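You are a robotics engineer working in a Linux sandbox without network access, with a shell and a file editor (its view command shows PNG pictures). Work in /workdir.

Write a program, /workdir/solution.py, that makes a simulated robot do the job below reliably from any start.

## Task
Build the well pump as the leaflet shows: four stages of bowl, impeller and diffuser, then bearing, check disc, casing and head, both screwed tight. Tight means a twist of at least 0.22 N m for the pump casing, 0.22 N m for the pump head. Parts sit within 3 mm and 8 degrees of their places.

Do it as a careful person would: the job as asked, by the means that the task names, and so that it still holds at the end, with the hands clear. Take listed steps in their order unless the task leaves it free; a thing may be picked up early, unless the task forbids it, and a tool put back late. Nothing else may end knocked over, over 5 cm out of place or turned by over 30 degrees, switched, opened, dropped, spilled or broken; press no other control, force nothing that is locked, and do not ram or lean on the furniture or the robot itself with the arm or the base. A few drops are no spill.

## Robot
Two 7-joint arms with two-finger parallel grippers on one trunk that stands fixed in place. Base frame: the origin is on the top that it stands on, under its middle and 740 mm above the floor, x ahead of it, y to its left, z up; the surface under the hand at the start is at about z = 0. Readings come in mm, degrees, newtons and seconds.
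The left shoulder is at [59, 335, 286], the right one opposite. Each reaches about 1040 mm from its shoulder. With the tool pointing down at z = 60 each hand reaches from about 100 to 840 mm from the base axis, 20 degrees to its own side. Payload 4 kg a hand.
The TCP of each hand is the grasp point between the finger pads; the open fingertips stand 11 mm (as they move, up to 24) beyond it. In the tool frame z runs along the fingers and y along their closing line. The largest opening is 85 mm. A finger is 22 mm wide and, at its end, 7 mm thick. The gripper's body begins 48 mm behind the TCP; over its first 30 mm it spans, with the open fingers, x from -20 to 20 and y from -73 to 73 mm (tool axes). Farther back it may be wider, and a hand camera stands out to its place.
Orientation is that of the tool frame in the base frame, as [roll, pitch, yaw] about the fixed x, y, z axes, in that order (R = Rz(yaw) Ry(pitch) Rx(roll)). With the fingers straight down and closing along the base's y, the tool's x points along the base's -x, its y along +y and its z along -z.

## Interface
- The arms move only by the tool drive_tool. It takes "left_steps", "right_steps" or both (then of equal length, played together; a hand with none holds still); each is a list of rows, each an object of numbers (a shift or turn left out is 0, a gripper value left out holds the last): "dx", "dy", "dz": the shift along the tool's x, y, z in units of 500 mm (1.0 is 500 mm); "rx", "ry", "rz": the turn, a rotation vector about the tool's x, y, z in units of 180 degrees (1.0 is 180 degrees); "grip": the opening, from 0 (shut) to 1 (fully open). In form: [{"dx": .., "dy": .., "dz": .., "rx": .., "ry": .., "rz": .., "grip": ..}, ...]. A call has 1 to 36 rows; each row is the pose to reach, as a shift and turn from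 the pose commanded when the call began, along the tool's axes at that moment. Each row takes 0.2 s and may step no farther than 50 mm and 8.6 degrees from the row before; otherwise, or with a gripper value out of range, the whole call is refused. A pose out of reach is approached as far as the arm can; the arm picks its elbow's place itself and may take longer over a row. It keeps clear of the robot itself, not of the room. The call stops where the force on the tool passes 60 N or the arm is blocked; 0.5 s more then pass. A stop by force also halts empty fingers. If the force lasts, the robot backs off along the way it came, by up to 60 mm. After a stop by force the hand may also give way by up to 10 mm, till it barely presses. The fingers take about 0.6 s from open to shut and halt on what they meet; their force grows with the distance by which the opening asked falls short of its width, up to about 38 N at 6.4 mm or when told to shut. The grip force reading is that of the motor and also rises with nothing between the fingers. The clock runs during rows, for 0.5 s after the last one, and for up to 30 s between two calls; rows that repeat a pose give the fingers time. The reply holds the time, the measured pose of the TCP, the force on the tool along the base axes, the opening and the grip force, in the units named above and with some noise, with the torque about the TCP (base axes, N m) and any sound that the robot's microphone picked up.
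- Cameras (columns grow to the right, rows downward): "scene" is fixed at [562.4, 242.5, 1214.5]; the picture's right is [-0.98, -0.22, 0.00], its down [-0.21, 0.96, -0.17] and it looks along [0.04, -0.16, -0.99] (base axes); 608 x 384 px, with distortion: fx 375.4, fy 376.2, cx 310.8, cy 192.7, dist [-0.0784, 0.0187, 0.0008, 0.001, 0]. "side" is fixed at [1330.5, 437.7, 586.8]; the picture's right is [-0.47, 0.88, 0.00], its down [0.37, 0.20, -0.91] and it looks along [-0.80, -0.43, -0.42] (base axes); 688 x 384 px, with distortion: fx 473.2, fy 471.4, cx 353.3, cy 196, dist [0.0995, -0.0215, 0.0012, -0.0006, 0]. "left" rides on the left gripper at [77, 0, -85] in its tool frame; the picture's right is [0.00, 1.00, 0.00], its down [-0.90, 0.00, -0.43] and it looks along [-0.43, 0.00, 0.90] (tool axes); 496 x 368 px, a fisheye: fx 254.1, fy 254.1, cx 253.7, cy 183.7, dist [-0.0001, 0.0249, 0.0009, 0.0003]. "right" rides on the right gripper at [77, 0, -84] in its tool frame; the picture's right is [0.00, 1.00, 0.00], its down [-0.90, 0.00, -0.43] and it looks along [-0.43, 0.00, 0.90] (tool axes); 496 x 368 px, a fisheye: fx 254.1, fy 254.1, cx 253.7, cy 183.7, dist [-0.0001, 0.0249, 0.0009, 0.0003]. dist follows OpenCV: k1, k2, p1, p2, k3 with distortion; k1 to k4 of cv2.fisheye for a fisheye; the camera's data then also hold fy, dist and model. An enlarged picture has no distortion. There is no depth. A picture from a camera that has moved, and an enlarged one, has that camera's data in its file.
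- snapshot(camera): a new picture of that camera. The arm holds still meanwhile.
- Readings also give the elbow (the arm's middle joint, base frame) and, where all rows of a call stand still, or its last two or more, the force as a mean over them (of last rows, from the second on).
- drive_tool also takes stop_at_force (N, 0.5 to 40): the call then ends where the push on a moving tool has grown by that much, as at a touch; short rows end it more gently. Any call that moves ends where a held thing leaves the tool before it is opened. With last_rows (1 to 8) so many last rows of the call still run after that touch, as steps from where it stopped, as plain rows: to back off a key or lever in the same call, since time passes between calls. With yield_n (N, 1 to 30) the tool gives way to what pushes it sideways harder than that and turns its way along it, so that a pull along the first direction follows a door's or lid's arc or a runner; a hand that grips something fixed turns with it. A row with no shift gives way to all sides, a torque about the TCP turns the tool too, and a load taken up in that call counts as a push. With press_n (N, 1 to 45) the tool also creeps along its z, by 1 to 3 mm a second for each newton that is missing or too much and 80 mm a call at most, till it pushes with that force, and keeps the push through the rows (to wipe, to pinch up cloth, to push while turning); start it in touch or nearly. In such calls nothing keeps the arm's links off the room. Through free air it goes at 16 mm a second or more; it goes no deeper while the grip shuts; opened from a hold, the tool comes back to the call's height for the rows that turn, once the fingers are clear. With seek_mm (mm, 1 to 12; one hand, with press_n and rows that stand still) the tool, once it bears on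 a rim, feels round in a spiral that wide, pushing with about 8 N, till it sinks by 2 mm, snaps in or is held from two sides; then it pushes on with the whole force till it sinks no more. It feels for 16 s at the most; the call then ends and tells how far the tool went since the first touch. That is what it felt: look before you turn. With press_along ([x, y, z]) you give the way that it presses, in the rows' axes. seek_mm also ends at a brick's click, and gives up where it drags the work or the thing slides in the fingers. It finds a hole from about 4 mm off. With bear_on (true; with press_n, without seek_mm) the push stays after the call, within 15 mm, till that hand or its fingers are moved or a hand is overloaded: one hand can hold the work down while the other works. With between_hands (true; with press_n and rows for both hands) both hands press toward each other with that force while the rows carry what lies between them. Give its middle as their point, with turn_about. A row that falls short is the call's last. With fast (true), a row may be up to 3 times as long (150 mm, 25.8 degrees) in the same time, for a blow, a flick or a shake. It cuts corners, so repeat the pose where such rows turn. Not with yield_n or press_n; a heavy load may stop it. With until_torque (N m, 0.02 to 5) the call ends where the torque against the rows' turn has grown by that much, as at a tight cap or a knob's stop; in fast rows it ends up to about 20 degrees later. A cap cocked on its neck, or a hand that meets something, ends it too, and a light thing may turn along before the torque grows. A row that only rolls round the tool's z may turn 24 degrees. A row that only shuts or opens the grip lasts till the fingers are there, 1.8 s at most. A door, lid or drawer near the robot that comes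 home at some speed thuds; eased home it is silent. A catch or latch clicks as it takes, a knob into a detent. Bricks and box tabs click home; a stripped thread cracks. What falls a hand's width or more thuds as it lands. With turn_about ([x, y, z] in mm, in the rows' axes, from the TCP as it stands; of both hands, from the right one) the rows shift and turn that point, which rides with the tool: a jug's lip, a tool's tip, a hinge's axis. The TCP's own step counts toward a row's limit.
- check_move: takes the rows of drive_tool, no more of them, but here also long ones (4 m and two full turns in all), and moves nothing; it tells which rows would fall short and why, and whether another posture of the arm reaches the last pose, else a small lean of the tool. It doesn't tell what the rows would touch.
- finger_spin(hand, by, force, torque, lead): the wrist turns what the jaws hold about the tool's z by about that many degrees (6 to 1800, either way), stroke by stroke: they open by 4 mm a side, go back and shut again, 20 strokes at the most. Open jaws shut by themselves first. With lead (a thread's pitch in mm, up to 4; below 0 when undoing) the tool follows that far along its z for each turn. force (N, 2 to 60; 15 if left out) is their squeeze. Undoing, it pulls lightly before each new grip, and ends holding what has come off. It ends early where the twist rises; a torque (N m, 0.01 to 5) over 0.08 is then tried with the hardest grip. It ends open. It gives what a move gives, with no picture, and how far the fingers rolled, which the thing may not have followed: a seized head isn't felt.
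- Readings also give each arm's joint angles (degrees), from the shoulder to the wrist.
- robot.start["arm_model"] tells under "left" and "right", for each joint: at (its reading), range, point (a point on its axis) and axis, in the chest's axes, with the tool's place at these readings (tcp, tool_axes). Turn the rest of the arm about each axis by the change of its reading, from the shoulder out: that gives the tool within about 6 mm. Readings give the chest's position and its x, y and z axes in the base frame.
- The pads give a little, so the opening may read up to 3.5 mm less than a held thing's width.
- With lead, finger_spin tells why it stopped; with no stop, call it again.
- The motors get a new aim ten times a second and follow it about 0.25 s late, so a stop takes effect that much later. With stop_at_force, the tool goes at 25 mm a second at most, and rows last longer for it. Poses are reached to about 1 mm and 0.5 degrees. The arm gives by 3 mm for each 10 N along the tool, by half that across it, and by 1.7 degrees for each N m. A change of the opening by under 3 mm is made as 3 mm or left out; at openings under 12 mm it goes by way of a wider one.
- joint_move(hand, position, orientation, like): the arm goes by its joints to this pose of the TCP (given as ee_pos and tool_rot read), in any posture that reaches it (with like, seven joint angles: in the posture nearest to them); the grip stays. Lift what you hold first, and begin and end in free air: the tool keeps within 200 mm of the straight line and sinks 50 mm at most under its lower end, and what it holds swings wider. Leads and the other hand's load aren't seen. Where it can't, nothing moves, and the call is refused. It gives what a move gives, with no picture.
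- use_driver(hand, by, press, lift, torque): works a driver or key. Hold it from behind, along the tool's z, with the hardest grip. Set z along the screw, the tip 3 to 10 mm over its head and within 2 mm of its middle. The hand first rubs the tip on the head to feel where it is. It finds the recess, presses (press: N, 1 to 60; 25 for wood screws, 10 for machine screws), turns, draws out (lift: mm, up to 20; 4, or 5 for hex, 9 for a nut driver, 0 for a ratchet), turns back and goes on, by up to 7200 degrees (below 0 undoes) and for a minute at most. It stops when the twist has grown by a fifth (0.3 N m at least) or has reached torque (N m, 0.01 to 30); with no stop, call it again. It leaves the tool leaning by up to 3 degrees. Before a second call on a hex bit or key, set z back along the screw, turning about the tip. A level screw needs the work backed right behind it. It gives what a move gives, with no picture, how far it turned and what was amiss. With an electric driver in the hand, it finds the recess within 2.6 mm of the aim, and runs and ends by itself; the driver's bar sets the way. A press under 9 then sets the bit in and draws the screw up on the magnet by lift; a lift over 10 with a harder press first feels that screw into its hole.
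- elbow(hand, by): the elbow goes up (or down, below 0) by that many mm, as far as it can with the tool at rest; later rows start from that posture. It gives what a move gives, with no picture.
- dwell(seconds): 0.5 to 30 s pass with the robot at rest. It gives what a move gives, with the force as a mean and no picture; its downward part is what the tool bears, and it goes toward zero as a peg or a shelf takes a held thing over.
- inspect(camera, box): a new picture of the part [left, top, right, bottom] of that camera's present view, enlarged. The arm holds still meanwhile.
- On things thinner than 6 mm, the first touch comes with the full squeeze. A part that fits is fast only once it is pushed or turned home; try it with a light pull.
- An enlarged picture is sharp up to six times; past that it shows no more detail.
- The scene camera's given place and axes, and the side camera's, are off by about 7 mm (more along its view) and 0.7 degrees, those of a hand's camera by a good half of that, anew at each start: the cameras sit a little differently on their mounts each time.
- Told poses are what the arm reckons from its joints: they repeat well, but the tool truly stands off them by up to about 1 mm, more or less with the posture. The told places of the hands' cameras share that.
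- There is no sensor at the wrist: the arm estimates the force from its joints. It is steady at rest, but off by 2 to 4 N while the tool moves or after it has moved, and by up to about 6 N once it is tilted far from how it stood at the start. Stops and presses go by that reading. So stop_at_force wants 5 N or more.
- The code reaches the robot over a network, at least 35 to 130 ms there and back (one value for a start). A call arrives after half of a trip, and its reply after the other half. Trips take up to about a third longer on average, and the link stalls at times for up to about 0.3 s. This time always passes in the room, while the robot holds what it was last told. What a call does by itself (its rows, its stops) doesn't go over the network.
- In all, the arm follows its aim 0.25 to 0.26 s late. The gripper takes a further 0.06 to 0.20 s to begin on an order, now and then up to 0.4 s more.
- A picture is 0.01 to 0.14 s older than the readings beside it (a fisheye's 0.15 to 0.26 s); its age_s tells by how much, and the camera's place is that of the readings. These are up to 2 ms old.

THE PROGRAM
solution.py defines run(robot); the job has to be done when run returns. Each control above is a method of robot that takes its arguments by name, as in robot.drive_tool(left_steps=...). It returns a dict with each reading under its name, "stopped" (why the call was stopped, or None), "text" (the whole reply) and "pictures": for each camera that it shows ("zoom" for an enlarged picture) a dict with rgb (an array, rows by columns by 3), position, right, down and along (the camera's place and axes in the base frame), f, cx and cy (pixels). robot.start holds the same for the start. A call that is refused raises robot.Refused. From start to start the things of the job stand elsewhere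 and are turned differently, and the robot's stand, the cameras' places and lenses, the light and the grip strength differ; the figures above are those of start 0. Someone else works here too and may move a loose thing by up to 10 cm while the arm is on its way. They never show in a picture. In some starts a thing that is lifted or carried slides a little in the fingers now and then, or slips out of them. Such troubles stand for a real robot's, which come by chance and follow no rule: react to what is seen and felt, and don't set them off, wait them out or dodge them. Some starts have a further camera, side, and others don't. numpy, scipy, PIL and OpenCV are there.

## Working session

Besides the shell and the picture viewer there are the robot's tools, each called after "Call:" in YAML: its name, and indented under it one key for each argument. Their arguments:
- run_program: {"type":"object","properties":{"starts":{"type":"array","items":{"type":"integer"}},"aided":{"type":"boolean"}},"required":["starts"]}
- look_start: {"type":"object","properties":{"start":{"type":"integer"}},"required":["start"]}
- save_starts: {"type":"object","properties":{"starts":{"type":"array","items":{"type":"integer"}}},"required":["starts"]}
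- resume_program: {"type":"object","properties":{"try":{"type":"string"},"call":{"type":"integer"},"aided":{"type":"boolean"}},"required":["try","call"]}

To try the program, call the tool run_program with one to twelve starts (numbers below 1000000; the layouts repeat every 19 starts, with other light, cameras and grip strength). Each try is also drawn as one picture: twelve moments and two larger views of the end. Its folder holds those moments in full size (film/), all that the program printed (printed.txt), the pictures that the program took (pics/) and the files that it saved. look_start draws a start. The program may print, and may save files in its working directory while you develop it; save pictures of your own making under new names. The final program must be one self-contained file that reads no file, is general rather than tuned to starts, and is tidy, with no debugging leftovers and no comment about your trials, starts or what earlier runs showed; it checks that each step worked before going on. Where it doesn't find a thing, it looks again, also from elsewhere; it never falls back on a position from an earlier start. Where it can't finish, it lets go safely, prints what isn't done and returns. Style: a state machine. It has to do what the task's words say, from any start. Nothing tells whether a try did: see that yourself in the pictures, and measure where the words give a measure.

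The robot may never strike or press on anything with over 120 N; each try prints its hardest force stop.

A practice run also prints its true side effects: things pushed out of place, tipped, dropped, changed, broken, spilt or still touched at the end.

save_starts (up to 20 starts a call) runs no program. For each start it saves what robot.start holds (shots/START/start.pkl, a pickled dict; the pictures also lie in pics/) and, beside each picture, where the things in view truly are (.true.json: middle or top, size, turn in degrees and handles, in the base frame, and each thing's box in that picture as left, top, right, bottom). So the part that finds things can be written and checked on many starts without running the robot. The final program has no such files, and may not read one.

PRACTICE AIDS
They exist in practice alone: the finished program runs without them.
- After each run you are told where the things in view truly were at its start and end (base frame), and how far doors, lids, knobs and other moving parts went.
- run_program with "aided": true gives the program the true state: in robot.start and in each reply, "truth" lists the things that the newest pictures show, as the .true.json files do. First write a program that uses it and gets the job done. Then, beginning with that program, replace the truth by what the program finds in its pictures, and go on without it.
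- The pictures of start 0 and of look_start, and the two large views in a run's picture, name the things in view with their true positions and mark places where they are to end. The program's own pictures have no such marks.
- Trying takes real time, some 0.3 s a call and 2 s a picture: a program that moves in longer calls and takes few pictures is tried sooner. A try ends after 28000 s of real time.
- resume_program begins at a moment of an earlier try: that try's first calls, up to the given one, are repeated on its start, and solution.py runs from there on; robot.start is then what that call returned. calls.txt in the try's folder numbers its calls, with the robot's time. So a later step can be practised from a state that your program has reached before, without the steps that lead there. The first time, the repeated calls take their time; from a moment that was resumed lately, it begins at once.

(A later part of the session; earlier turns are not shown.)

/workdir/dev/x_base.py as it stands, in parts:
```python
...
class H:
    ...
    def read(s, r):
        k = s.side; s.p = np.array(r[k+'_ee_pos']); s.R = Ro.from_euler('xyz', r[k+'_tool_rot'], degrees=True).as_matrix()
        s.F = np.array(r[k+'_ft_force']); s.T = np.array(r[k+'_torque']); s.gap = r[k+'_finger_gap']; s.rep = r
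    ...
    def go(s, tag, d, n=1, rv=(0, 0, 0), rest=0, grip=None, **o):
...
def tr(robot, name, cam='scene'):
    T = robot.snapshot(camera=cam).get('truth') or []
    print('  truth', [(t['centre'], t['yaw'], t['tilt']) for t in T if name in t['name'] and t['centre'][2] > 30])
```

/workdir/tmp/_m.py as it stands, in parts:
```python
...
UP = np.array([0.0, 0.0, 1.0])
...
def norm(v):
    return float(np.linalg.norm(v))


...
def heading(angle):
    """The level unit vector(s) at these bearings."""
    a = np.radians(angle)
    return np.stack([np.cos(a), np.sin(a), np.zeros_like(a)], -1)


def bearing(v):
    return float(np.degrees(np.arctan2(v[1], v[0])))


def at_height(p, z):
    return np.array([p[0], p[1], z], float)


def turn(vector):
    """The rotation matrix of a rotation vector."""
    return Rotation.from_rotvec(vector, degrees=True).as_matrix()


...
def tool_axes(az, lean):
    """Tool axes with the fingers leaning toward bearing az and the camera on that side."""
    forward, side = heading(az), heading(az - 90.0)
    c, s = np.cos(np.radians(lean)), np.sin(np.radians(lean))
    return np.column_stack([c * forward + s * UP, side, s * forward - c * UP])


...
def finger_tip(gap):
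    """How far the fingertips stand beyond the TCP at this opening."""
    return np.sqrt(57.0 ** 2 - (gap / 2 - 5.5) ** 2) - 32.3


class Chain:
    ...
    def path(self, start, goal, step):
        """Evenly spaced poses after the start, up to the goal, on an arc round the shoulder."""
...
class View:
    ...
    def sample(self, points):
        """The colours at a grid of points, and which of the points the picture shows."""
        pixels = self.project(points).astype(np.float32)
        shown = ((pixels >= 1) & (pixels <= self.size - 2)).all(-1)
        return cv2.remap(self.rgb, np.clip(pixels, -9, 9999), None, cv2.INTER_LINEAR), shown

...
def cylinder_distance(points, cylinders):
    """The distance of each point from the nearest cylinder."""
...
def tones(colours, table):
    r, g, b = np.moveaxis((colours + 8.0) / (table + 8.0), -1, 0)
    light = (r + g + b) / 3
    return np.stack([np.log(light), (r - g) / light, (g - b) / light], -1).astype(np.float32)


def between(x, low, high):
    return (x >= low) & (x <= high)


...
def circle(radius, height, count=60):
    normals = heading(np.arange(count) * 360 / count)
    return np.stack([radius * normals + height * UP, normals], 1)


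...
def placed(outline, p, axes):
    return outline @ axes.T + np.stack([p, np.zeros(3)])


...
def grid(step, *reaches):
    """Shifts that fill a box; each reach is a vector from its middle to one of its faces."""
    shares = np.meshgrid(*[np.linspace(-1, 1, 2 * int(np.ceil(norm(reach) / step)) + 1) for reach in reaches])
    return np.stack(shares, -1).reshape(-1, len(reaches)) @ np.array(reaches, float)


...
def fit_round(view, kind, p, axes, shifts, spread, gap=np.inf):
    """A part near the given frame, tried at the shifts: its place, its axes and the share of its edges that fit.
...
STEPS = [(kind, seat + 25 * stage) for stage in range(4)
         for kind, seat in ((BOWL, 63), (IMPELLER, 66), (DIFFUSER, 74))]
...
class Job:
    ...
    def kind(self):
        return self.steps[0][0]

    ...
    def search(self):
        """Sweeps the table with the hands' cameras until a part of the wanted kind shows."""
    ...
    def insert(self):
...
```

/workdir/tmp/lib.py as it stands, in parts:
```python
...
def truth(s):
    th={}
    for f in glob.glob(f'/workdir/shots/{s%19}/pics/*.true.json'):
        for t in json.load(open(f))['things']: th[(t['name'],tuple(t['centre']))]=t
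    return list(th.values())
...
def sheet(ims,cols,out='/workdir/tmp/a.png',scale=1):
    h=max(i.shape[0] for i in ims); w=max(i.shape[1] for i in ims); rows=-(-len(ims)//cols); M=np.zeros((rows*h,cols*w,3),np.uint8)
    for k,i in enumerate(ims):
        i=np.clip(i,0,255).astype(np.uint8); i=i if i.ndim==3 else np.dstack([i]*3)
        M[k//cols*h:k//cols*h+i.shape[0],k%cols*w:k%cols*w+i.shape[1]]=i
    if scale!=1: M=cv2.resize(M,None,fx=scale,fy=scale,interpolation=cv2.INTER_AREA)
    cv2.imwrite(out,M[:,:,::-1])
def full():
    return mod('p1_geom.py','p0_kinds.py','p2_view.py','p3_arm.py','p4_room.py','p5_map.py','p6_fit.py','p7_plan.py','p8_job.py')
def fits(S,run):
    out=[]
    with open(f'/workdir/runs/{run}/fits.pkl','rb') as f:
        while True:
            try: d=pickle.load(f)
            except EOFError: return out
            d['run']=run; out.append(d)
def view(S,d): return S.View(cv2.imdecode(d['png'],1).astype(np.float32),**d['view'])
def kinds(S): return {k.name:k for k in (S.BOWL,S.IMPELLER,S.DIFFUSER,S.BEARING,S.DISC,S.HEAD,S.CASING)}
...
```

```bash
cd /workdir && cat runs/023_start4/printed.txt | head -14 | sed 's/  */ /g'
```

```text
(0, 0) (0, 0, 0) at [ 0. -0.1] got -12.5 STOP F [ 0.1 -0.6 -7.4] T [-0.18 -0.1 -0.04]
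(0, 0) (0, 0, -2) at [0.9 0.1] got -14.0 STOP F [-0.6 -1.6 -0.4] T [ 0.02 -0.01 0.21]
(0, 0) (0, 0, -1) at [-0.2 0.5] got -14.4 STOP F [ 0.3 -0.5 -0.2] T [-0.04 0.12 0.02]
(0, 0) (0, 0, 1) at [-0.2 -0.1] got -10.8 STOP F [-0.3 -0.3 -2.3] T [0.15 0.02 0.12]
(0, 0) (0, 0, 2) at [-0.2 -0.1] got -14.1 STOP F [-0.5 0.6 1.3] T [ 0.12 -0.16 0.18]
(-1, 0) (0, 0, 0) at [-0.9 -0.1] got -14.1 STOP F [-0.5 0.1 0.5] T [-0.08 -0.14 0.23]
(-0.5, 0) (0, 0, 0) at [-0.9 -0.1] got -14.4 STOP F [0.3 0.6 2.2] T [-0.03 0.07 0. ]
(0.5, 0) (0, 0, 0) at [0.3 0.1] got -14.0 STOP F [ 0.5 -1.1 1.2] T [0.16 0.11 0.19]
(1, 0) (0, 0, 0) at [2.2 0. ] got -9.2 STOP F [-0.6 0.6 1.3] T [ 0.11 -0.14 0.06]
(0, -1) (0, 0, 0) at [ 1. -0.8] got -13.0 STOP F [-0.1 -0.5 2.5] T [-0.01 -0.1 0.32]
(0, -0.5) (0, 0, 0) at [ 0.4 -0.9] got -14.5 STOP F [ 0.4 -0.6 1.7] T [-0.02 -0.18 0.04]
(0, 0.5) (0, 0, 0) at [-0.3 0.8] got -14.5 STOP F [-2.5 -2. 0.6] T [-0.22 -0.14 0.04]
(0, 1) (0, 0, 0) at [0.2 1.1] got -13.9 STOP F [-0.3 0.2 1.2] T [-0.02 0.12 0.13]
(0, 0) (-1.4, 0, 0) at [0.8 1.1] got -14.2 STOP F [0.6 1.2 1.7] T [-0.03 0.09 0.19]
```

```bash
cd /workdir && cat dev/x_base.py > solution.py; cat >> solution.py <<'E'
def run(robot):
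    h = H(robot, 'left')
    h.go('down', (0, 0, -17), n=10, rest=3)
    for a in (2, 2, -4, -2, -2, 4): h.go(f'twist {a}', (0, 0, 0), rv=(0, 0, a), rest=3)
    h.go('down', (0, 0, -4), n=2, rest=3)
    tr(robot, 'impeller', 'left')
    h.go('ease', (0, 0, 0), rest=4, grip=14.5)
    h.go('up', (0, 0, 2), n=2, rest=3)
    h.go('open', (0, 0, 0), rest=6, grip=24)
    print(h.rep['text'][-200:])
    tr(robot, 'impeller', 'left')
    robot.dwell(seconds=3)
    tr(robot, 'impeller', 'left')
E
```

```text
(no output)
```

Call:
resume_program:
  try: "020_start4"
  call: 214
  aided: true

```text
start 4: the program ran to its end; ended at 347 s after 15 calls; force stops 0; side effects: none; picture: runs/024_start4/film.png
truly, at the start (base frame, mm): pump bowl middle [396.0, -143.0, 7.0], turned 175.0 degrees; pump impeller middle [316.0, -161.0, 12.0], turned 120.0 degrees; pump diffuser middle [329.0, 139.0, 7.0], turned 68.0 degrees; pump bowl middle [422.0, -31.0, 7.0], turned 141.0 degrees; pump impeller middle [558.0, -180.0, 12.0], turned 20.0 degrees; pump diffuser middle [441.0, 268.0, 7.0], turned -53.0 degrees; pump bowl middle [247.0, 119.0, 7.0], turned 72.0 degrees; pump impeller middle [164.0, 58.0, 12.0], turned -73.0 degrees; pump diffuser middle [189.0, 239.0, 7.0], turned -62.0 degrees; pump bowl middle [221.0, 427.0, 7.0], turned 112.0 degrees; pump impeller middle [368.0, 51.0, 12.0], turned 56.0 degrees; pump diffuser middle [460.0, 68.0, 7.0], turned -128.0 degrees; top bearing middle [138.0, -238.0, 9.0], turned 145.0 degrees; check disc middle [287.0, -272.0, 13.0], turned -126.0 degrees; pump casing middle [174.0, -72.0, 28.0], turned -128.0 degrees; pump head middle [307.0, -413.0, 20.0], turned 159.0 degrees
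truly, at the end (base frame, mm): pump bowl middle [296.0, -15.0, 120.0], turned 156.0 degrees; pump impeller middle [295.0, -15.0, 103.0], turned 90.0 degrees; pump diffuser middle [295.0, -15.0, 81.0], turned 101.0 degrees; pump bowl middle [295.0, -15.0, 70.0], turned -166.0 degrees; pump diffuser middle [441.0, 268.0, 7.0], turned -53.0 degrees; pump bowl middle [295.0, -15.0, 95.0], turned 84.0 degrees; pump impeller middle [164.0, 58.0, 12.0], turned -73.0 degrees; pump diffuser middle [189.0, 239.0, 7.0], turned -62.0 degrees; pump bowl middle [221.0, 427.0, 7.0], turned 112.0 degrees; pump impeller middle [295.0, -15.0, 178.0], turned 90.0 degrees; pump diffuser middle [295.0, -15.0, 106.0], turned -115.0 degrees; top bearing middle [138.0, -238.0, 9.0], turned 145.0 degrees; check disc middle [287.0, -272.0, 13.0], turned -126.0 degrees; pump casing middle [174.0, -72.0, 28.0], turned -128.0 degrees; pump head middle [307.0, -413.0, 20.0], turned 159.0 degrees; leaflet middle [659.0, 178.0, 133.0], turned -92.0 degrees
down dp [ -0.1  -0.7 -13. ] dR [-0.09 -0.1  -0.05] F [-1.2  0.8 10.9] T [0.63 0.02 0.06] gap 16.0 
twist 2 dp [ -0.5  -0.6 -13.8] dR [-0.17 -0.2   2.  ] F [0.3 0.8 8.9] T [ 0.63  0.11 -0.01] gap 16.0 
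twist 2 dp [ -0.7  -0.5 -14. ] dR [-0.39 -0.06  3.8 ] F [-3.2  1.6 10.1] T [0.41 0.1  0.  ] gap 16.0 
twist -4 dp [ -0.2  -0.5 -14.2] dR [-0.48 -0.15  0.25] F [-1.3  1.7  7.4] T [ 0.4   0.03 -0.01] gap 16.0 
twist -2 dp [ -0.1  -0.4 -14.2] dR [-0.47 -0.31 -1.95] F [-1.3  1.7  9.8] T [ 0.46 -0.03  0.01] gap 16.0 
twist -2 dp [ -0.1  -0.3 -14.5] dR [-0.39 -0.12 -3.65] F [-1.   2.   9.3] T [ 0.26 -0.14  0.01] gap 16.0 
twist 4 dp [ -0.5  -0.7 -14.8] dR [-0.14 -0.46 -0.15] F [-1.8  0.1  8.7] T [ 0.41 -0.02  0.12] gap 16.0 
down dp [ -0.6  -0.8 -15. ] dR [-0.14 -0.46 -0.15] F [-3.2  3.4 17.6] T [0.44 0.02 0.14] gap 16.0 
  truth [([295.0, -15.0, 103.0], 90.0, 0), ([295.0, -15.0, 178.0], 90.0, 2)]
ease dp [ -0.3  -0.6 -14.8] dR [-0.06 -0.36 -0.1 ] F [ 0.2 -2.   0.6] T [ 0.39 -0.06  0.15] gap 16.0 
up dp [ -0.2  -0.8 -15. ] dR [-0.28 -0.21 -0.  ] F [-2.5  0.  11.2] T [0.5  0.04 0.19] gap 16.0 
open dp [ -0.2  -0.8 -15.1] dR [-0.19 -0.11  0.05] F [ 0.8 -1.8  0.1] T [ 0.51 -0.02  0.18] gap 24.0 

right_elbow: [-148.9, -334.9, 650.9]
left joints allow a turn about the tool's z of: [210.0, -260.0]
chest position: [-0.1, 0.2, 286.0]
chest axes: [[1.0, 0.0, 0.0], [0.0, 1.0, 0.0], [0.0, 0.0, 1.0]]
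  truth [([295.0, -15.0, 103.0], 90.0, 0), ([295.0, -15.0, 178.0], 90.0, 3)]
  truth [([295.0, -15.0, 103.0], 90.0, 0), ([295.0, -15.0, 178.0], 90.0, 3)]
```

```bash
cd /workdir && ./lg 019_start2 190 | awk '/\[22[0-9] /,/\[30[0-9] /' | grep -v "^.*feel -[0-9.]* \(25\|40\|12\) True" | cut -c1-175 | head -40; grep -h -A3 "insert.*impeller" runs/019*/log.txt runs/020*/log.txt | grep -E "feel .* (25|40) F" | sed 's/.*feel *[-0-9.]* \([0-9]*\) False F \[ *\([-0-9.]*\) *\([-0-9.]*\) *\([-0-9.]*\) *\].*/\1 \4/' | awk '{a[$1]=a[$1]" "$2} END {for (k in a) print k":"a[k]}'
```

```text
[226 364s] carry 7 impeller l [ 377. -253.9 264.1] az -76 lean 30 gap 16.0
[228 366s] fit gauge impeller [293.7 -64.1 223.2] d [-0.9 0. -4.8] tilt [0. 0.] share 0.57 [([294.0, -66.0, 241.0], 113.0, 0)]
[228 366s] bore -15.5
[230 368s] fit gauge impeller [295.6 -65.1 230.6] d [0.9 1.1 2.2] tilt [0. 0.] share 0.57 [([295.0, -67.0, 246.0], 128.0, 0)]
[230 368s] bore -6.0
[230 368s] insert 7 impeller l [292.9 -59.9 269.1] az -74 lean 30 gap 16.0
[235 375s] feel -17.8 25 False F [ 2.9 3.4 10.1] part [ 1.5 -0.3 167.9]
[242 384s] feel -7.4 25 False F [ 2.3 -3. 4.5] part [ 1.9 -2.6 166.7]
[248 392s] feel -7.9 25 False F [ 3.2 -0.9 3.9] part [ 1.5 -2.6 167.2]
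[255 401s] feel -8.2 25 False F [ 0. 5. 12.3] part [ 0.1 0.4 169.8]
[262 410s] feel -8.2 25 False F [ 4.2 -0.5 5.3] part [ 1.9 -2.7 166.5]
[264 413s] !! Trouble('it sticks 50 mm over its seat') [294.7 -60.7 205.2] 16.0 [ -1.8 28. -66.2 120.1 31.9 22.5 1.9]
[264 413s] recover 7 impeller l [294.7 -60.7 205.2] az -84 lean 30 gap 16.0
[266 416s] put_down 7 impeller l [292.5 -58.2 265.8] az -84 lean 30 gap 16.0
[268 423s] feel -54.0 10 False F [ 1.6 2.4 -1.5] part [208.9 120.9 5.6]
[269 426s] feel -12.0 7 True F [ 1.3 1.3 -1. ] part [208.4 120.4 -1.5]
[271 430s] choose 7 impeller l [496.8 58.7 266.4] az -32 lean 30 gap 38.4
[271 430s] pick left [502.4 56.1 0. ] az -32 lean 30 cpu 0.0
[271 430s] approach 7 impeller l [496.8 58.7 266.4] az -32 lean 30 gap 38.4
[276 434s] fit approach impeller [502.2 57. -0. ] d [-1.2 0.6 -0. ] tilt [-0. -0.] share 0.68 [([503.0, 56.0, 12.0], 171.0, 0)]
[276 434s] grasp 7 impeller l [497.4 59.1 119.8] az -32 lean 30 gap 38.4
[283 444s] carry 7 impeller l [496.5 59.2 264.1] az -32 lean 30 gap 16.0
[285 447s] fit gauge impeller [293.7 -64.9 225.8] d [-1. 0.4 -1. ] tilt [-0. 0.] share 0.68 [([294.0, -66.0, 240.0], 173.0, 0)]
[285 447s] bore 17.0
[287 449s] fit gauge impeller [294.6 -65.9 227.1] d [-0.1 -0.3 -0.2] tilt [-0. 0.] share 0.63 [([295.0, -67.0, 241.0], 156.0, 0)]
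[287 449s] bore -30.0
[287 449s] insert 7 impeller l [291.1 -62.7 264.1] az -47 lean 30 gap 16.0
[292 456s] feel -17.3 25 False F [ 0.7 1.4 -0.7] part [ -0. 0. 162.9]
[293 458s] feel -42.9 40 False F [ 1. 0.8 -1.7] part [ 0.1 -0.1 119.5]
[294 461s] check 7 impeller l [292.1 -59.6 150.5] az -60 lean 30 gap 16.0
[296 463s] fit measure impeller [294.4 -64. 113.7] d [-0.1 -0.1 -3.3] tilt [ 0. -0.] share 0.77 [([295.0, -65.0, 103.0], 31.0, 0)]
[297 465s] choose 8 diffuser l [291.8 -60.5 290.5] az -60 lean 30 gap 38.4
[297 465s] pick left [286.8 223.5 0. ] az -115 lean 30 cpu 0.4
[297 465s] approach 8 diffuser l [291.8 -60.5 290.5] az -60 lean 30 gap 38.4
[303 472s] fit approach diffuser [285.4 225.2 -0. ] d [-1. -0.1 -0. ] tilt [-0. 0.] share 0.91 [([286.0, 224.0, 7.0], -5.0, 0)]
25: 12.2 7.3 7.8 8.8 9.3 8. 10.8 10.9 10.2 9.6 8.4 10.8 10.8 9.7 5.8 19. 8.6 5. 8.5 8.1 7.4 9.4 7.6 7.9 2.9 8.6 9.5 10.1 18.7 7.5 11.1 10. 11.6 8.
40: 14. 16.7 18.2 33.5 10.6 24.9 18.4 18.7 10.5 23. 19.3 11.9 15.2 17.2 6.7 14.9 17. 13.6 15.4 12.3 14.9 13.3 11.1 17. 20.1 24.8 15.5 17.9 18. 22.8 13.3
```

```bash
cd /workdir && cat dev/x_base.py > solution.py; cat >> solution.py <<'E'
def run(robot):
    h = H(robot, 'left'); h.show = lambda t: None
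    piv = np.array([295.0, -15.0, 178.0]); P0, R0 = h.p0.copy(), h.R0.copy()
    def to(p, R, n=1, **o):
        return h.go('', p - h.cp, n=n, rv=Ro.from_matrix(R @ h.cR.T).as_rotvec(degrees=True), **o)
    def trial(d, rv):
        T = Ro.from_rotvec(rv, degrees=True).as_matrix(); p = piv + T @ (P0 - piv) + np.array([*d, 0]); R = T @ R0
        to(p, R, n=5, rest=2); e = p - h.p; to(p + 0.7 * e, R, rest=2); p = h.cp.copy(); e2 = h.p - P0; F0 = h.F.copy(); T0 = h.T.copy()
        st = to(p - [0, 0, 40], R, n=20, rest=2, stop_at_force=12)
        T = robot.snapshot(camera='left').get('truth') or []
        print(rv[2], 'got', round(h.p[2] - P0[2], 1), 'STOP' if st else 'ok', 'F', h.F - F0, [(t['centre'][2], t['yaw'], t['tilt']) for t in T if 'imp' in t['name'] and t['centre'][2] > 30])
        to(p, R, n=10, rest=1)
    for a in (-5, -8, -11, -15, -20, 5, 8, 11, 15, 20, 0): trial((0, 0), (0, 0, a))
E
```

```text
(no output)
```

Call:
resume_program:
  try: "020_start4"
  call: 214
  aided: true

```text
start 4: the program ran to its end; ended at 422 s after 55 calls; force stops 0; side effects: wp impeller is still touched; picture: runs/025_start4/film.png
truly, at the start (base frame, mm): pump bowl middle [396.0, -143.0, 7.0], turned 175.0 degrees; pump impeller middle [316.0, -161.0, 12.0], turned 120.0 degrees; pump diffuser middle [329.0, 139.0, 7.0], turned 68.0 degrees; pump bowl middle [422.0, -31.0, 7.0], turned 141.0 degrees; pump impeller middle [558.0, -180.0, 12.0], turned 20.0 degrees; pump diffuser middle [441.0, 268.0, 7.0], turned -53.0 degrees; pump bowl middle [247.0, 119.0, 7.0], turned 72.0 degrees; pump impeller middle [164.0, 58.0, 12.0], turned -73.0 degrees; pump diffuser middle [189.0, 239.0, 7.0], turned -62.0 degrees; pump bowl middle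 [221.0, 427.0, 7.0], turned 112.0 degrees; pump impeller middle [368.0, 51.0, 12.0], turned 56.0 degrees; pump diffuser middle [460.0, 68.0, 7.0], turned -128.0 degrees; top bearing middle [138.0, -238.0, 9.0], turned 145.0 degrees; check disc middle [287.0, -272.0, 13.0], turned -126.0 degrees; pump casing middle [174.0, -72.0, 28.0], turned -128.0 degrees; pump head middle [307.0, -413.0, 20.0], turned 159.0 degrees
truly, at the end (base frame, mm): pump bowl middle [296.0, -15.0, 120.0], turned 156.0 degrees; pump impeller middle [295.0, -15.0, 103.0], turned 90.0 degrees; pump diffuser middle [295.0, -15.0, 81.0], turned 101.0 degrees; pump bowl middle [295.0, -15.0, 70.0], turned -166.0 degrees; pump diffuser middle [441.0, 268.0, 7.0], turned -53.0 degrees; pump bowl middle [295.0, -15.0, 95.0], turned 84.0 degrees; pump impeller middle [164.0, 58.0, 12.0], turned -73.0 degrees; pump diffuser middle [189.0, 239.0, 7.0], turned -62.0 degrees; pump bowl middle [221.0, 427.0, 7.0], turned 112.0 degrees; pump impeller middle [296.0, -14.0, 193.0], turned 87.0 degrees; pump diffuser middle [295.0, -15.0, 106.0], turned -115.0 degrees; top bearing middle [138.0, -238.0, 9.0], turned 145.0 degrees; check disc middle [287.0, -272.0, 13.0], turned -126.0 degrees; pump casing middle [174.0, -72.0, 28.0], turned -128.0 degrees; pump head middle [307.0, -413.0, 20.0], turned 159.0 degrees; leaflet middle [659.0, 178.0, 133.0], turned -92.0 degrees
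-5 got -12.8 STOP F [ 1.4  1.9 -2.3] [(103.0, 90.0, 0), (180.0, 85.0, 0)]
-8 got -39.9 ok F [-1.2  0.9  0.3] [(103.0, 90.0, 0), (153.0, 82.0, 0)]
-11 got -9.8 STOP F [ 1.1 -0.7  1.2] [(103.0, 90.0, 0), (183.0, 79.0, 0)]
-15 got -9.3 STOP F [-1.2 -1.1  2.7] [(103.0, 90.0, 0), (184.0, 75.0, 1)]
-20 got -9.7 STOP F [-0.2 -0.8  3. ] [(103.0, 90.0, 0), (183.0, 70.0, 1)]
5 got -14.2 STOP F [ 0.3 -0.6 -4. ] [(103.0, 90.0, 0), (179.0, 95.0, 0)]
8 got -39.8 ok F [-0.2 -2.5  1.9] [(103.0, 90.0, 0), (153.0, 97.0, 0)]
11 got -10.1 STOP F [-0.7 -0.7  1.1] [(103.0, 90.0, 0), (183.0, 99.0, 1)]
15 got -9.6 STOP F [-0.1  0.3  1.3] [(103.0, 90.0, 0), (183.0, 103.0, 0)]
20 got -9.1 STOP F [0.  1.2 0.6] [(103.0, 90.0, 0), (184.0, 108.0, 1)]
0 got -14.5 STOP F [0.6 0.7 1. ] [(103.0, 90.0, 0), (179.0, 87.0, 2)]
```

```bash
cd /workdir && cat dev/x_base.py > solution.py; cat >> solution.py <<'E'
def run(robot):
    h = H(robot, 'left'); h.show = lambda t: None
    P0, R0 = h.p0.copy(), h.R0.copy()
    def to(p, R, n=1, **o):
        return h.go('', p - h.cp, n=n, rv=Ro.from_matrix(R @ h.cR.T).as_rotvec(degrees=True), **o)
    def tilt():
        T = robot.snapshot(camera='left').get('truth') or []
        return [(t['centre'][2], t['tilt']) for t in T if 'imp' in t['name'] and t['centre'][2] > 110]
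    def home():
        to(P0 + [0, 0, 3], R0, n=14, rest=2); to(P0, R0, rest=2); e = P0 - h.p; to(P0 + 0.7 * e, R0, rest=2); return h.cp.copy()
    def out(tag): print(tag, h.p - P0, h.F, 'STOP' if h.rep['stopped'] else '', tilt())
    f = np.array([0.12, -0.99, 0])
    for tag, off, n in (('slow', 0, 34), ('fwd', 1.0, 34), ('back', -1.0, 34)):
        p = home(); to(p - [0, 0, 12], R0, n=6); to(p - [0, 0, 18] + off * f, R0, n=6, rest=1); out(tag + ' 1')
        to(p - [0, 0, 55] + off * f, R0, n=n, rest=2, stop_at_force=30); out(tag + ' 2')
    p = home(); c = np.zeros(3)
    for z in (14, 18, 22, 26, 30, 35, 40, 48, 56):
        to(p - [0, 0, z] + c, R0, n=3, rest=1); print('  step', z, h.p - P0, h.F, c); c[:2] -= 0.8 * (h.p - P0)[:2]
        if h.F[2] > 40: break
    out('steps')
    p = home(); to(p - [0, 0, 18], R0, n=12, rest=1); to(p - [0, 0, 55], R0, n=8, rest=2, stop_at_force=25); out('orig')
    h.go('', (0, 0, 0), rest=2, grip=22); out('open'); to(np.array([*p[:2], h.p[2]]), R0, rest=2); h.go('', (0, 0, 0), rest=3, grip=0); out('shut')
    to(p - [0, 0, 60], R0, n=20, rest=2, stop_at_force=35); out('on')
E
```

```text
(no output)
```

Call:
resume_program:
  try: "020_start4"
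  call: 214
  aided: true

```text
start 4: the program ran to its end; ended at 405 s after 50 calls; force stops 0; side effects: none; picture: runs/026_start4/film.png
truly, at the start (base frame, mm): pump bowl middle [396.0, -143.0, 7.0], turned 175.0 degrees; pump impeller middle [316.0, -161.0, 12.0], turned 120.0 degrees; pump diffuser middle [329.0, 139.0, 7.0], turned 68.0 degrees; pump bowl middle [422.0, -31.0, 7.0], turned 141.0 degrees; pump impeller middle [558.0, -180.0, 12.0], turned 20.0 degrees; pump diffuser middle [441.0, 268.0, 7.0], turned -53.0 degrees; pump bowl middle [247.0, 119.0, 7.0], turned 72.0 degrees; pump impeller middle [164.0, 58.0, 12.0], turned -73.0 degrees; pump diffuser middle [189.0, 239.0, 7.0], turned -62.0 degrees; pump bowl middle [221.0, 427.0, 7.0], turned 112.0 degrees; pump impeller middle [368.0, 51.0, 12.0], turned 56.0 degrees; pump diffuser middle [460.0, 68.0, 7.0], turned -128.0 degrees; top bearing middle [138.0, -238.0, 9.0], turned 145.0 degrees; check disc middle [287.0, -272.0, 13.0], turned -126.0 degrees; pump casing middle [174.0, -72.0, 28.0], turned -128.0 degrees; pump head middle [307.0, -413.0, 20.0], turned 159.0 degrees
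truly, at the end (base frame, mm): pump bowl middle [296.0, -15.0, 120.0], turned 156.0 degrees; pump impeller middle [295.0, -15.0, 103.0], turned 90.0 degrees; pump diffuser middle [295.0, -15.0, 81.0], turned 101.0 degrees; pump bowl middle [295.0, -15.0, 70.0], turned -166.0 degrees; pump diffuser middle [441.0, 268.0, 7.0], turned -53.0 degrees; pump bowl middle [295.0, -15.0, 95.0], turned 84.0 degrees; pump impeller middle [164.0, 58.0, 12.0], turned -73.0 degrees; pump diffuser middle [189.0, 239.0, 7.0], turned -62.0 degrees; pump bowl middle [221.0, 427.0, 7.0], turned 112.0 degrees; pump impeller middle [295.0, -15.0, 158.0], turned 88.0 degrees; pump diffuser middle [295.0, -15.0, 106.0], turned -115.0 degrees; top bearing middle [138.0, -238.0, 9.0], turned 145.0 degrees; check disc middle [287.0, -272.0, 13.0], turned -126.0 degrees; pump casing middle [174.0, -72.0, 28.0], turned -128.0 degrees; pump head middle [307.0, -413.0, 20.0], turned 159.0 degrees; leaflet middle [659.0, 178.0, 133.0], turned -92.0 degrees
slow 1 [ -0.4  -0.2 -14. ] [-1.5  0.8 10.9]  [(179.0, 0)]
slow 2 [ -0.3  -1.4 -19.4] [ 1.8 -0.5 -0.5] STOP [(176.0, 5)]
fwd 1 [ -0.5  -0.7 -14.1] [-3.2  1.5 11.1]  [(180.0, 1)]
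fwd 2 [ -0.4  -1.  -47.2] [-5.6  2.3 21.2]  [(147.0, 0)]
back 1 [ 0.3 -0.6 -9.5] [-3.4  1.2 23.4]  [(179.0, 8)]
back 2 [ -0.4  -1.3 -17.1] [ 1.5 -4.  -1.3] STOP [(178.0, 6)]
  step 14 [ -0.3   0.7 -12.8] [ 0.6 -0.9  4.4] [0. 0. 0.]
  step 18 [ -0.5   0.2 -15. ] [-3.   2.1 11.2] [ 0.24 -0.56  0.  ]
  step 22 [ -0.5   0.2 -16.5] [-4.1  3.3 17.3] [ 0.64 -0.72  0.  ]
  step 26 [ -0.3  -0.6 -18.2] [-6.   4.2 22.3] [ 1.04 -0.88  0.  ]
  step 30 [ -0.6  -0.6 -22. ] [-6.1  4.2 23.1] [ 1.28 -0.4   0.  ]
  step 35 [ -0.4  -0.4 -27.2] [-5.4  2.1 22.6] [1.76 0.08 0.  ]
  step 40 [ -0.4  -0.2 -32.2] [-7.3  2.  24. ] [2.08 0.4  0.  ]
  step 48 [ -0.3  -0.3 -41.2] [-7.8  0.  22.7] [2.4  0.56 0.  ]
  step 56 [  0.   -0.2 -48.3] [-8.4 -0.9 22.6] [2.64 0.8  0.  ]
steps [  0.   -0.2 -48.3] [-8.4 -0.9 22.6]  [(147.0, 0)]
orig [ -0.3  -0.2 -17.6] [-0.8 -0.6  1.8] STOP [(158.0, 1)]
open [ -0.3  -0.2 -17.6] [ 0.4 -1.   0.6]  [(158.0, 1)]
shut [  0.7   0.3 -17.7] [ 0.9 -2.   0. ]  [(158.0, 1)]
on [  1.    0.2 -17.8] [-0.9 -1.2  0.5] STOP [(158.0, 1)]
```

```bash
cd /workdir && cat > tmp/w2.py <<'E'
import sys,re,os; sys.path.insert(0,'tmp')
from lib import *
S=full(); R={}; F={}
for run in sorted(os.listdir('runs')):
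    if run[:3] not in ('020',): continue
    pump=np.array([t['centre'] for t in truth(int(run[9:])) if 'base' in t['name'] or 'shaft' in t['name']][:1] or [[0,0,0]])[0]
    L=open(f'runs/{run}/log.txt').read().split('\n')
    cal=[l for l in L if '   cal ' in l][0]; pp=[np.array(eval(x)) for x in re.findall(r'\], (\[[^\]]*\])',cal)]
    for d in fits(S,run):
        if d['tag']!='measure': continue
        seat=S.STEPS[16-d['state']][1]; p=d['out'][0]; lean=S.np.degrees(np.arctan2(d['arm'][1][2,0],-d['arm'][1][2,2]))
        k=d['kind']+(' tight' if abs(lean)<3 and d['kind'] in('casing','head') else '')
        R.setdefault(k,[]).append((p[2]-seat,np.linalg.norm((p-d['p0'])[:2]),d['out'][2]))
    last=None
    for l in L:
        m=re.search(r'feel.*part \[([^\]]*)\]',l)
        if m: last=float(m.group(1).split()[2])
        m=re.search(r'\] check (\d+) ',l)
        if m: k,seat=S.STEPS[int(m.group(1))]; F.setdefault(k.name,[]).append(last-seat)
for k,v in R.items():
    v=np.array(v); print(f'{k:13}',len(v),'dz',np.percentile(v[:,0],[0,10,50,90,100]),'lat',np.percentile(v[:,1],[50,90,100]),'share',np.percentile(100*v[:,2],[0,10,50]))
for k,v in F.items(): print('felt',k,np.percentile(v,[0,10,50,90,100]))
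E
python3 tmp/w2.py
```

```text
bowl          32 dz [-0.8 -0.6 -0.2  0.2  0.6] lat [0.4 0.7 0.9] share [81.2 85.5 90.2]
impeller      32 dz [-3.5 -0.8 -0.3  0.2  1. ] lat [0.6 0.9 1.3] share [68.7 74.8 81.8]
diffuser      32 dz [-1.5 -0.9 -0.2  0.1  0.6] lat [0.3 0.6 0.9] share [76.7 80.6 86.1]
bearing       8 dz [-1.  -0.9 -0.5 -0.3 -0.3] lat [0.4 0.8 1. ] share [97.1 97.4 97.9]
check disc    8 dz [-0.8 -0.7 -0.4  1.2  1.7] lat [0.5 1.  1.1] share [52.9 57.  65. ]
casing        11 dz [-7.1 -6.6 -0.6 -0.3  0.8] lat [0.7 1.4 1.6] share [66.1 68.9 73.3]
casing tight  7 dz [-6.  -6.  -5.7 -5.6 -5.5] lat [0.9 1.3 1.5] share [70.  73.7 78.3]
head          7 dz [-0.1  0.2  0.7  0.9  0.9] lat [0.2 0.5 0.6] share [73.3 73.8 76.7]
head tight    7 dz [-6.1 -5.9 -5.7 -4.9 -4.5] lat [0.7 1.3 1.6] share [61.7 68.2 73.3]
felt bowl [-1.2 -0.8 -0.1  0.4  0.6]
felt impeller [-4.6 -3.5 -2.  -1.  -0.4]
felt diffuser [-3.4 -2.6 -0.6  0.1  0.3]
felt bearing [-1.  -0.9 -0.8 -0.3 -0.2]
felt check disc [-1.7 -1.2 -0.8 -0.1  0.1]
felt casing [-6.8 -5.4 -0.2  0.6  1. ]
felt head [0.9 0.9 1.3 1.6 1.7]
```

```bash
cd /workdir && cp -r dev dev_v1 && cat tmp/ed.py && cat > dev/p0_kinds.py <<'E'
# ---------------------------------------------------------------- the parts

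@dataclass(frozen=True)
class Kind:
    """A kind of part.  Heights count from its underside as it goes into the pump."""
    name: str
    tone: tuple          # ranges of its lightness, chroma and hue against the table
    shape: tuple         # (radius, from, to) of the cylinders that it is made of, the widest first
    circles: tuple       # (radius, height) of the edges that show from above
    width: float         # between the fingers
    hold: float          # the lowest height that the fingers reach
    tilts: tuple         # at which it may come to rest after a fall
    marked: tuple = ()   # of a flat part: the radii between which only its upper face has edges

    @property
    def radius(self):
        return self.shape[0][0]

    @property
    def height(self):
        return max(top for _, _, top in self.shape)


ANY, GREY, VIVID = (-999, 999), (0, 0.13), (0.3, 9)
BOWL = Kind("bowl", ((0.07, 9), GREY, ANY), ((25, 0, 14),),
            ((24.87, 14), (22.72, 14), (21.8, 14), (8.6, 2)), 50, 1.5, (0, 20, 40, 90), (19, 23.3))
IMPELLER = Kind("impeller", (ANY, VIVID, (-160, -90)), ((20.4, 0, 7.5), (8, 7.5, 25)),
                ((20.3, 7.5), (13.72, 7.5), (8, 25)), 16, 9, (0, 25, 127, 180))
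DIFFUSER = Kind("diffuser", ((-1.1, -0.25), GREY, ANY), ((25, 0, 14),),
                ((24.87, 14), (20.93, 14), (8.5, 14)), 50, 3.5, (0, 20, 40, 90), (11, 19))
BEARING = Kind("bearing", (ANY, VIVID, (22, 50)), ((25, 0, 17),),
               ((24.83, 17), (16.9, 17), (15.8, 17), (5.1, 12)), 50, 1.5, (0, 20, 40, 90), (14, 18.5))
DISC = Kind("check disc", (ANY, VIVID, (-20, 18)), ((15, 0, 5), (6, 5, 26)),
            ((15.05, 5), (14.5, 5), (6.02, 26), (5.45, 26)), 12, 8, (0, 25, 114))
HEAD = Kind("head", (ANY, (0.14, 9), (50, 150)), ((28, 10, 22), (25, 0, 10), (21, 22, 40)),
            ((27, 22), (13.22, 40)), 56, 11, (0, 18, 90, 111, 180))
CASING = Kind("casing", (ANY, (0, 0.22), ANY), ((28, 0, 136),), ((26.9, 136), (25.1, 136)), 56, 0, (0, 83))


@dataclass(eq=False)
class Part:
    """A loose part.  p lies under its middle, level with its lowest point; its top leans by tilt toward yaw."""
    kind: Kind
    p: np.ndarray
    yaw: float = 0.0
    tilt: float = 0.0
    score: float = 0.0

    @property
    def axes(self):
        return tool_axes(self.yaw, 180 - self.tilt) * (-1, -1, 1)

    @property
    def underside(self):
        c, s, _ = heading(self.tilt)
        lowest = min(c * z - abs(s) * radius for radius, *ends in self.kind.shape for z in ends)
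        return self.p - s * self.kind.height / 2 * heading(self.yaw) - lowest * UP

    @property
    def cylinder(self):
        axis, half = self.axes[:, 2], self.kind.height / 2
        return np.concatenate([self.underside + half * axis, axis, [self.kind.radius, half]])

    def distance(self, spot):
        """How far a spot of the table is from the part's outline."""
        cylinder = self.cylinder
        return cylinder_distance(at_height(spot, cylinder[2])[None], cylinder[None])[0]
E
cat > tmp/w3.py <<'E'
import sys,os; sys.path.insert(0,'tmp')
from lib import *
S=full(); K=kinds(S)
print(S.Part(S.BOWL,np.zeros(3),30,20).axes.round(2).tolist(), (S.turn(30*S.UP)@S.turn([0,20,0])).round(2).tolist())
def marks(view,kind,p,axes):
    lo,hi=kind.marked; x,y=np.meshgrid(*[np.arange(-25,25,0.25)]*2)
    c,_=view.sample(p+np.dstack([x,y,0*x+kind.height])@axes.T)
    sl=np.linalg.norm(np.gradient(cv2.GaussianBlur(S.tones(c,128.0),(0,0),1.2),0.25,axis=(0,1)),axis=(0,3))
    return np.percentile(sl[S.between(np.hypot(x,y),lo,hi)],85)
R={}; T={}
for run in sorted(os.listdir('runs')):
    if run[:3] not in ('019','020','021'): continue
    table=None
    for d in fits(S,run):
        if d['tag']=='notice' and d['view']['model']=='fisheye': v=view(S,d); table=np.median(v.rgb[20:220,90:400].reshape(-1,3),0)
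        if d['tag']=='approach' and K[d['kind']].marked and run[:3]!='021':
            R.setdefault(d['kind'],[]).append(marks(view(S,d),K[d['kind']],*d['out'][:2]))
        if d['tag']=='drop' and K[d['kind']].marked and d['t']['tilt'] in (0,180):
            k=K[d['kind']]; v=view(S,d); p,a,sh=S.fit_round(v,k,S.at_height(d['t']['centre'],0),np.eye(3),S.grid(0.7,8*S.X,8*S.Y),(20,20,.05,.05,.05))
            R.setdefault(d['kind']+str(d['t']['tilt']),[]).append(marks(v,k,p,a))
            if d['t']['tilt']: print(d['kind'],'inverted share',round(sh,2),p[:2]-d['t']['centre'][:2])
        if d['tag']=='measure':
            k=K[d['kind']]; v=view(S,d); r=12.5 if k is not S.HEAD else 16.5
            c,_=v.sample((S.placed(S.circle(r,k.circles[0][1] if k is not S.HEAD else 40),*d['out'][:2])[:,0])[None]); l,a,b=np.median(S.tones(c[0],table),0)
            T.setdefault(k.name,[]).append((l,np.hypot(a,b),np.degrees(np.arctan2(b,a))))
for k,v in R.items(): print(k,len(v),np.percentile(np.array(v)*1000,[0,5,50,100]))
np.set_printoptions(precision=2)
for k,v in T.items(): print(k,np.min(v,0),np.max(v,0))
E
python3 tmp/w3.py
```

```text
def sub(f,*pairs):
    f='/workdir/dev/'+f; s=open(f).read()
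    for a,b in zip(pairs[::2],pairs[1::2]):
        assert s.count(a)==1,(f,a,s.count(a)); s=s.replace(a,b)
    open(f,'w').write(s)
def cut(f,a,b,new):
    f='/workdir/dev/'+f; s=open(f).read(); i=s.index(a); j=s.index(b,i) if b else len(s); open(f,'w').write(s[:i]+new+s[j:])
[[0.81, -0.5, 0.3], [0.47, 0.87, 0.17], [-0.34, -0.0, 0.94]] [[0.81, -0.5, 0.3], [0.47, 0.87, 0.17], [-0.34, 0.0, 0.94]]
diffuser inverted share 0.66 [ 0.9 -1.1]
bowl inverted share 0.72 [ 0.6 -0.2]
diffuser inverted share 0.63 [ 0.8 -0.6]
diffuser inverted share 0.63 [ 0.5 -0.8]
bowl 46 [247.8 257.2 296.6 348. ]
diffuser 45 [199.4 207.8 274.7 370.9]
bearing 10 [373.7 373.9 388.7 471.4]
bearing0 5 [339.  339.9 404.7 415.4]
diffuser180 3 [25.3 25.7 29.6 36.2]
bowl180 1 [11.9 11.9 11.9 11.9]
bowl0 6 [255.4 256.5 288.6 330.1]
diffuser0 4 [208.4 213.2 255.6 275.5]
bowl [ -0.58   0.02 -94.89] [ 0.29  0.09 66.16]
impeller [  -2.5     0.46 -107.45] [  -0.73    0.79 -102.17]
diffuser [  -1.66    0.03 -128.68] [-0.54  0.09  4.09]
bearing [-0.7   0.71 30.08] [-0.11  0.79 33.94]
check disc [-1.19  0.99 -0.13] [-0.63  1.18  2.33]
casing [-1.39  0.52  1.62] [-0.29  1.31 32.75]
head [-0.65  0.55 54.9 ] [ 0.01  0.76 81.68]
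```

```bash
cd /workdir && cat > tmp/w4.py <<'E'
import sys,os; sys.path.insert(0,'tmp')
from lib import *
S=full(); K=kinds(S); T={}; U={}
for run in sorted(os.listdir('runs')):
    if run[:3] not in ('019','020'): continue
    for d in fits(S,run):
        if d['tag']=='notice' and d['view']['model']=='fisheye': v=view(S,d); table=np.median(v.rgb[20:220,90:400].reshape(-1,3),0)
        if d['tag'] in('measure','approach'):
            k=K[d['kind']]; v=view(S,d)
            c,_=v.sample((S.placed(S.circle(k.radius-1.3,k.circles[0][1]),*d['out'][:2])[:,0])[None])
            for ref,D in ((table,T),(128.0,U)):
                l,a,b=np.median(S.tones(c[0],ref),0); D.setdefault(k.name,[]).append((l,np.hypot(a,b),np.degrees(np.arctan2(b,a))))
np.set_printoptions(precision=2)
for D in (T,U):
    for k,v in D.items(): print(k,np.min(v,0),np.max(v,0))
E
python3 tmp/w4.py
```

```text
bowl [  -0.57    0.   -175.3 ] [  0.53   0.21 172.95]
impeller [  -1.51    0.21 -111.73] [  -0.1     0.85 -100.19]
diffuser [  -1.23    0.03 -127.42] [-0.19  0.1  -3.73]
bearing [-0.72  0.69 32.55] [ 0.06  0.84 39.94]
check disc [-1.01  0.82 -1.03] [-0.03  1.09  2.57]
casing [  -0.58    0.02 -124.55] [ 0.35  0.13 39.07]
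head [-0.76  0.45 51.11] [ 0.03  0.75 76.65]
bowl [-0.23  0.   48.5 ] [ 0.66  0.21 96.2 ]
impeller [  -1.19    0.08 -114.82] [  0.06   0.7  -58.33]
diffuser [ -0.88   0.01 -21.6 ] [ 0.02  0.15 98.77]
bearing [-0.48  0.74 31.56] [ 0.2   0.94 39.85]
check disc [-0.88  0.9   2.8 ] [0.17 1.22 5.47]
casing [-0.48  0.01 31.73] [ 0.65  0.22 74.6 ]
head [-0.51  0.52 42.74] [ 0.38  0.82 75.38]
```

```bash
cd /workdir && cat > tmp/w5.py <<'E'
import sys,os; sys.path.insert(0,'tmp')
from lib import *
S=full(); K=kinds(S); T={}
def fit(v,k,pump,lo,hi,az,gap):
    p=S.at_height(pump,(lo+hi)/2)
    r=S.fit_round(v,k,p,S.turn(az*S.UP),S.grid(0.7,2*S.X,2*S.Y,(hi-lo)/2*S.UP),(2,2,20,.05,.05),gap); return r[2],r[0][2]
for run in ('020_start5','020_start6','020_start8','020_start9'):
    last=None
    for d in fits(S,run):
        if d['tag']!='measure': continue
        i=16-d['state']; v=view(S,d); az=S.bearing(d['arm'][1][:,1])+90; gap=d['arm'][2]
        if i<13:
            k,seat=S.STEPS[i+1]; sh,z=fit(v,k,d['p0'],seat-6,seat+30,az,gap); T.setdefault(f'false {k.name} on {d["kind"]}',[]).append(sh)
        if i>0 and i<14:
            k,seat=S.STEPS[i-1]; sh,z=fit(v,k,d['p0'],seat-3,seat+3,az,gap); T.setdefault(f'covered {k.name} by {d["kind"]}',[]).append(sh)
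for k,v in T.items(): print(k,np.percentile(np.array(v)*100,[0,50,100]))
E
python3 tmp/w5.py
```

```text
false impeller on bowl [52.8 61.7 72.8]
false diffuser on impeller [53.6 61.9 71.4]
covered bowl by impeller [58.6 79.6 85.1]
false bowl on diffuser [42.5 52.5 59.6]
covered impeller by diffuser [60.  68.9 80.6]
covered diffuser by bowl [56.1 63.6 75. ]
false bearing on diffuser [55.4 60.2 62.1]
false check disc on bearing [59.2 60.6 62.5]
covered diffuser by bearing [53.9 59.7 64.4]
covered bearing by check disc [59.  76.9 78.9]
```

```bash
cd /workdir && cat > tmp/w6.py <<'E'
import sys,os; sys.path.insert(0,'tmp')
from lib import *
S=full(); K=kinds(S); G=[]; ims=[]
for run in sorted(os.listdir('runs')):
    if run[:3]!='020': continue
    for d in fits(S,run):
        if d['tag']=='measure' and d['kind']=='impeller':
            p,a,g=d['arm']; seat=S.STEPS[16-d['state']][1]
            low=min((p+a@np.array([s*11,0,S.finger_tip(g)]))[2] for s in(1,-1))-(seat-3); G.append((g,round(low,1)))
            if len(ims)<4 and len(G)%7==0: ims.append(cv2.resize(view(S,d).rgb,(330,330)))
print(G); sheet(ims,4)
E
python3 tmp/w6.py
```

```text
[(39.1, np.float64(10.2)), (37.9, np.float64(12.7)), (39.1, np.float64(10.2)), (38.4, np.float64(9.4)), (37.4, np.float64(14.0)), (38.5, np.float64(10.5)), (38.9, np.float64(10.2)), (38.5, np.float64(10.9)), (38.8, np.float64(10.2)), (37.6, np.float64(13.5)), (38.0, np.float64(12.0)), (38.4, np.float64(9.7)), (37.5, np.float64(13.3)), (38.0, np.float64(11.8)), (39.1, np.float64(12.5)), (38.0, np.float64(12.9)), (38.4, np.float64(13.5)), (38.9, np.float64(11.6)), (38.4, np.float64(12.8)), (37.6, np.float64(13.0)), (38.4, np.float64(12.8)), (38.9, np.float64(10.2)), (39.1, np.float64(10.1)), (38.4, np.float64(13.3)), (38.5, np.float64(13.4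)), (38.5, np.float64(12.1)), (38.5, np.float64(11.6)), (38.5, np.float64(13.2)), (37.5, np.float64(13.6)), (37.5, np.float64(13.5)), (38.9, np.float64(9.6)), (38.0, np.float64(13.0))]
```

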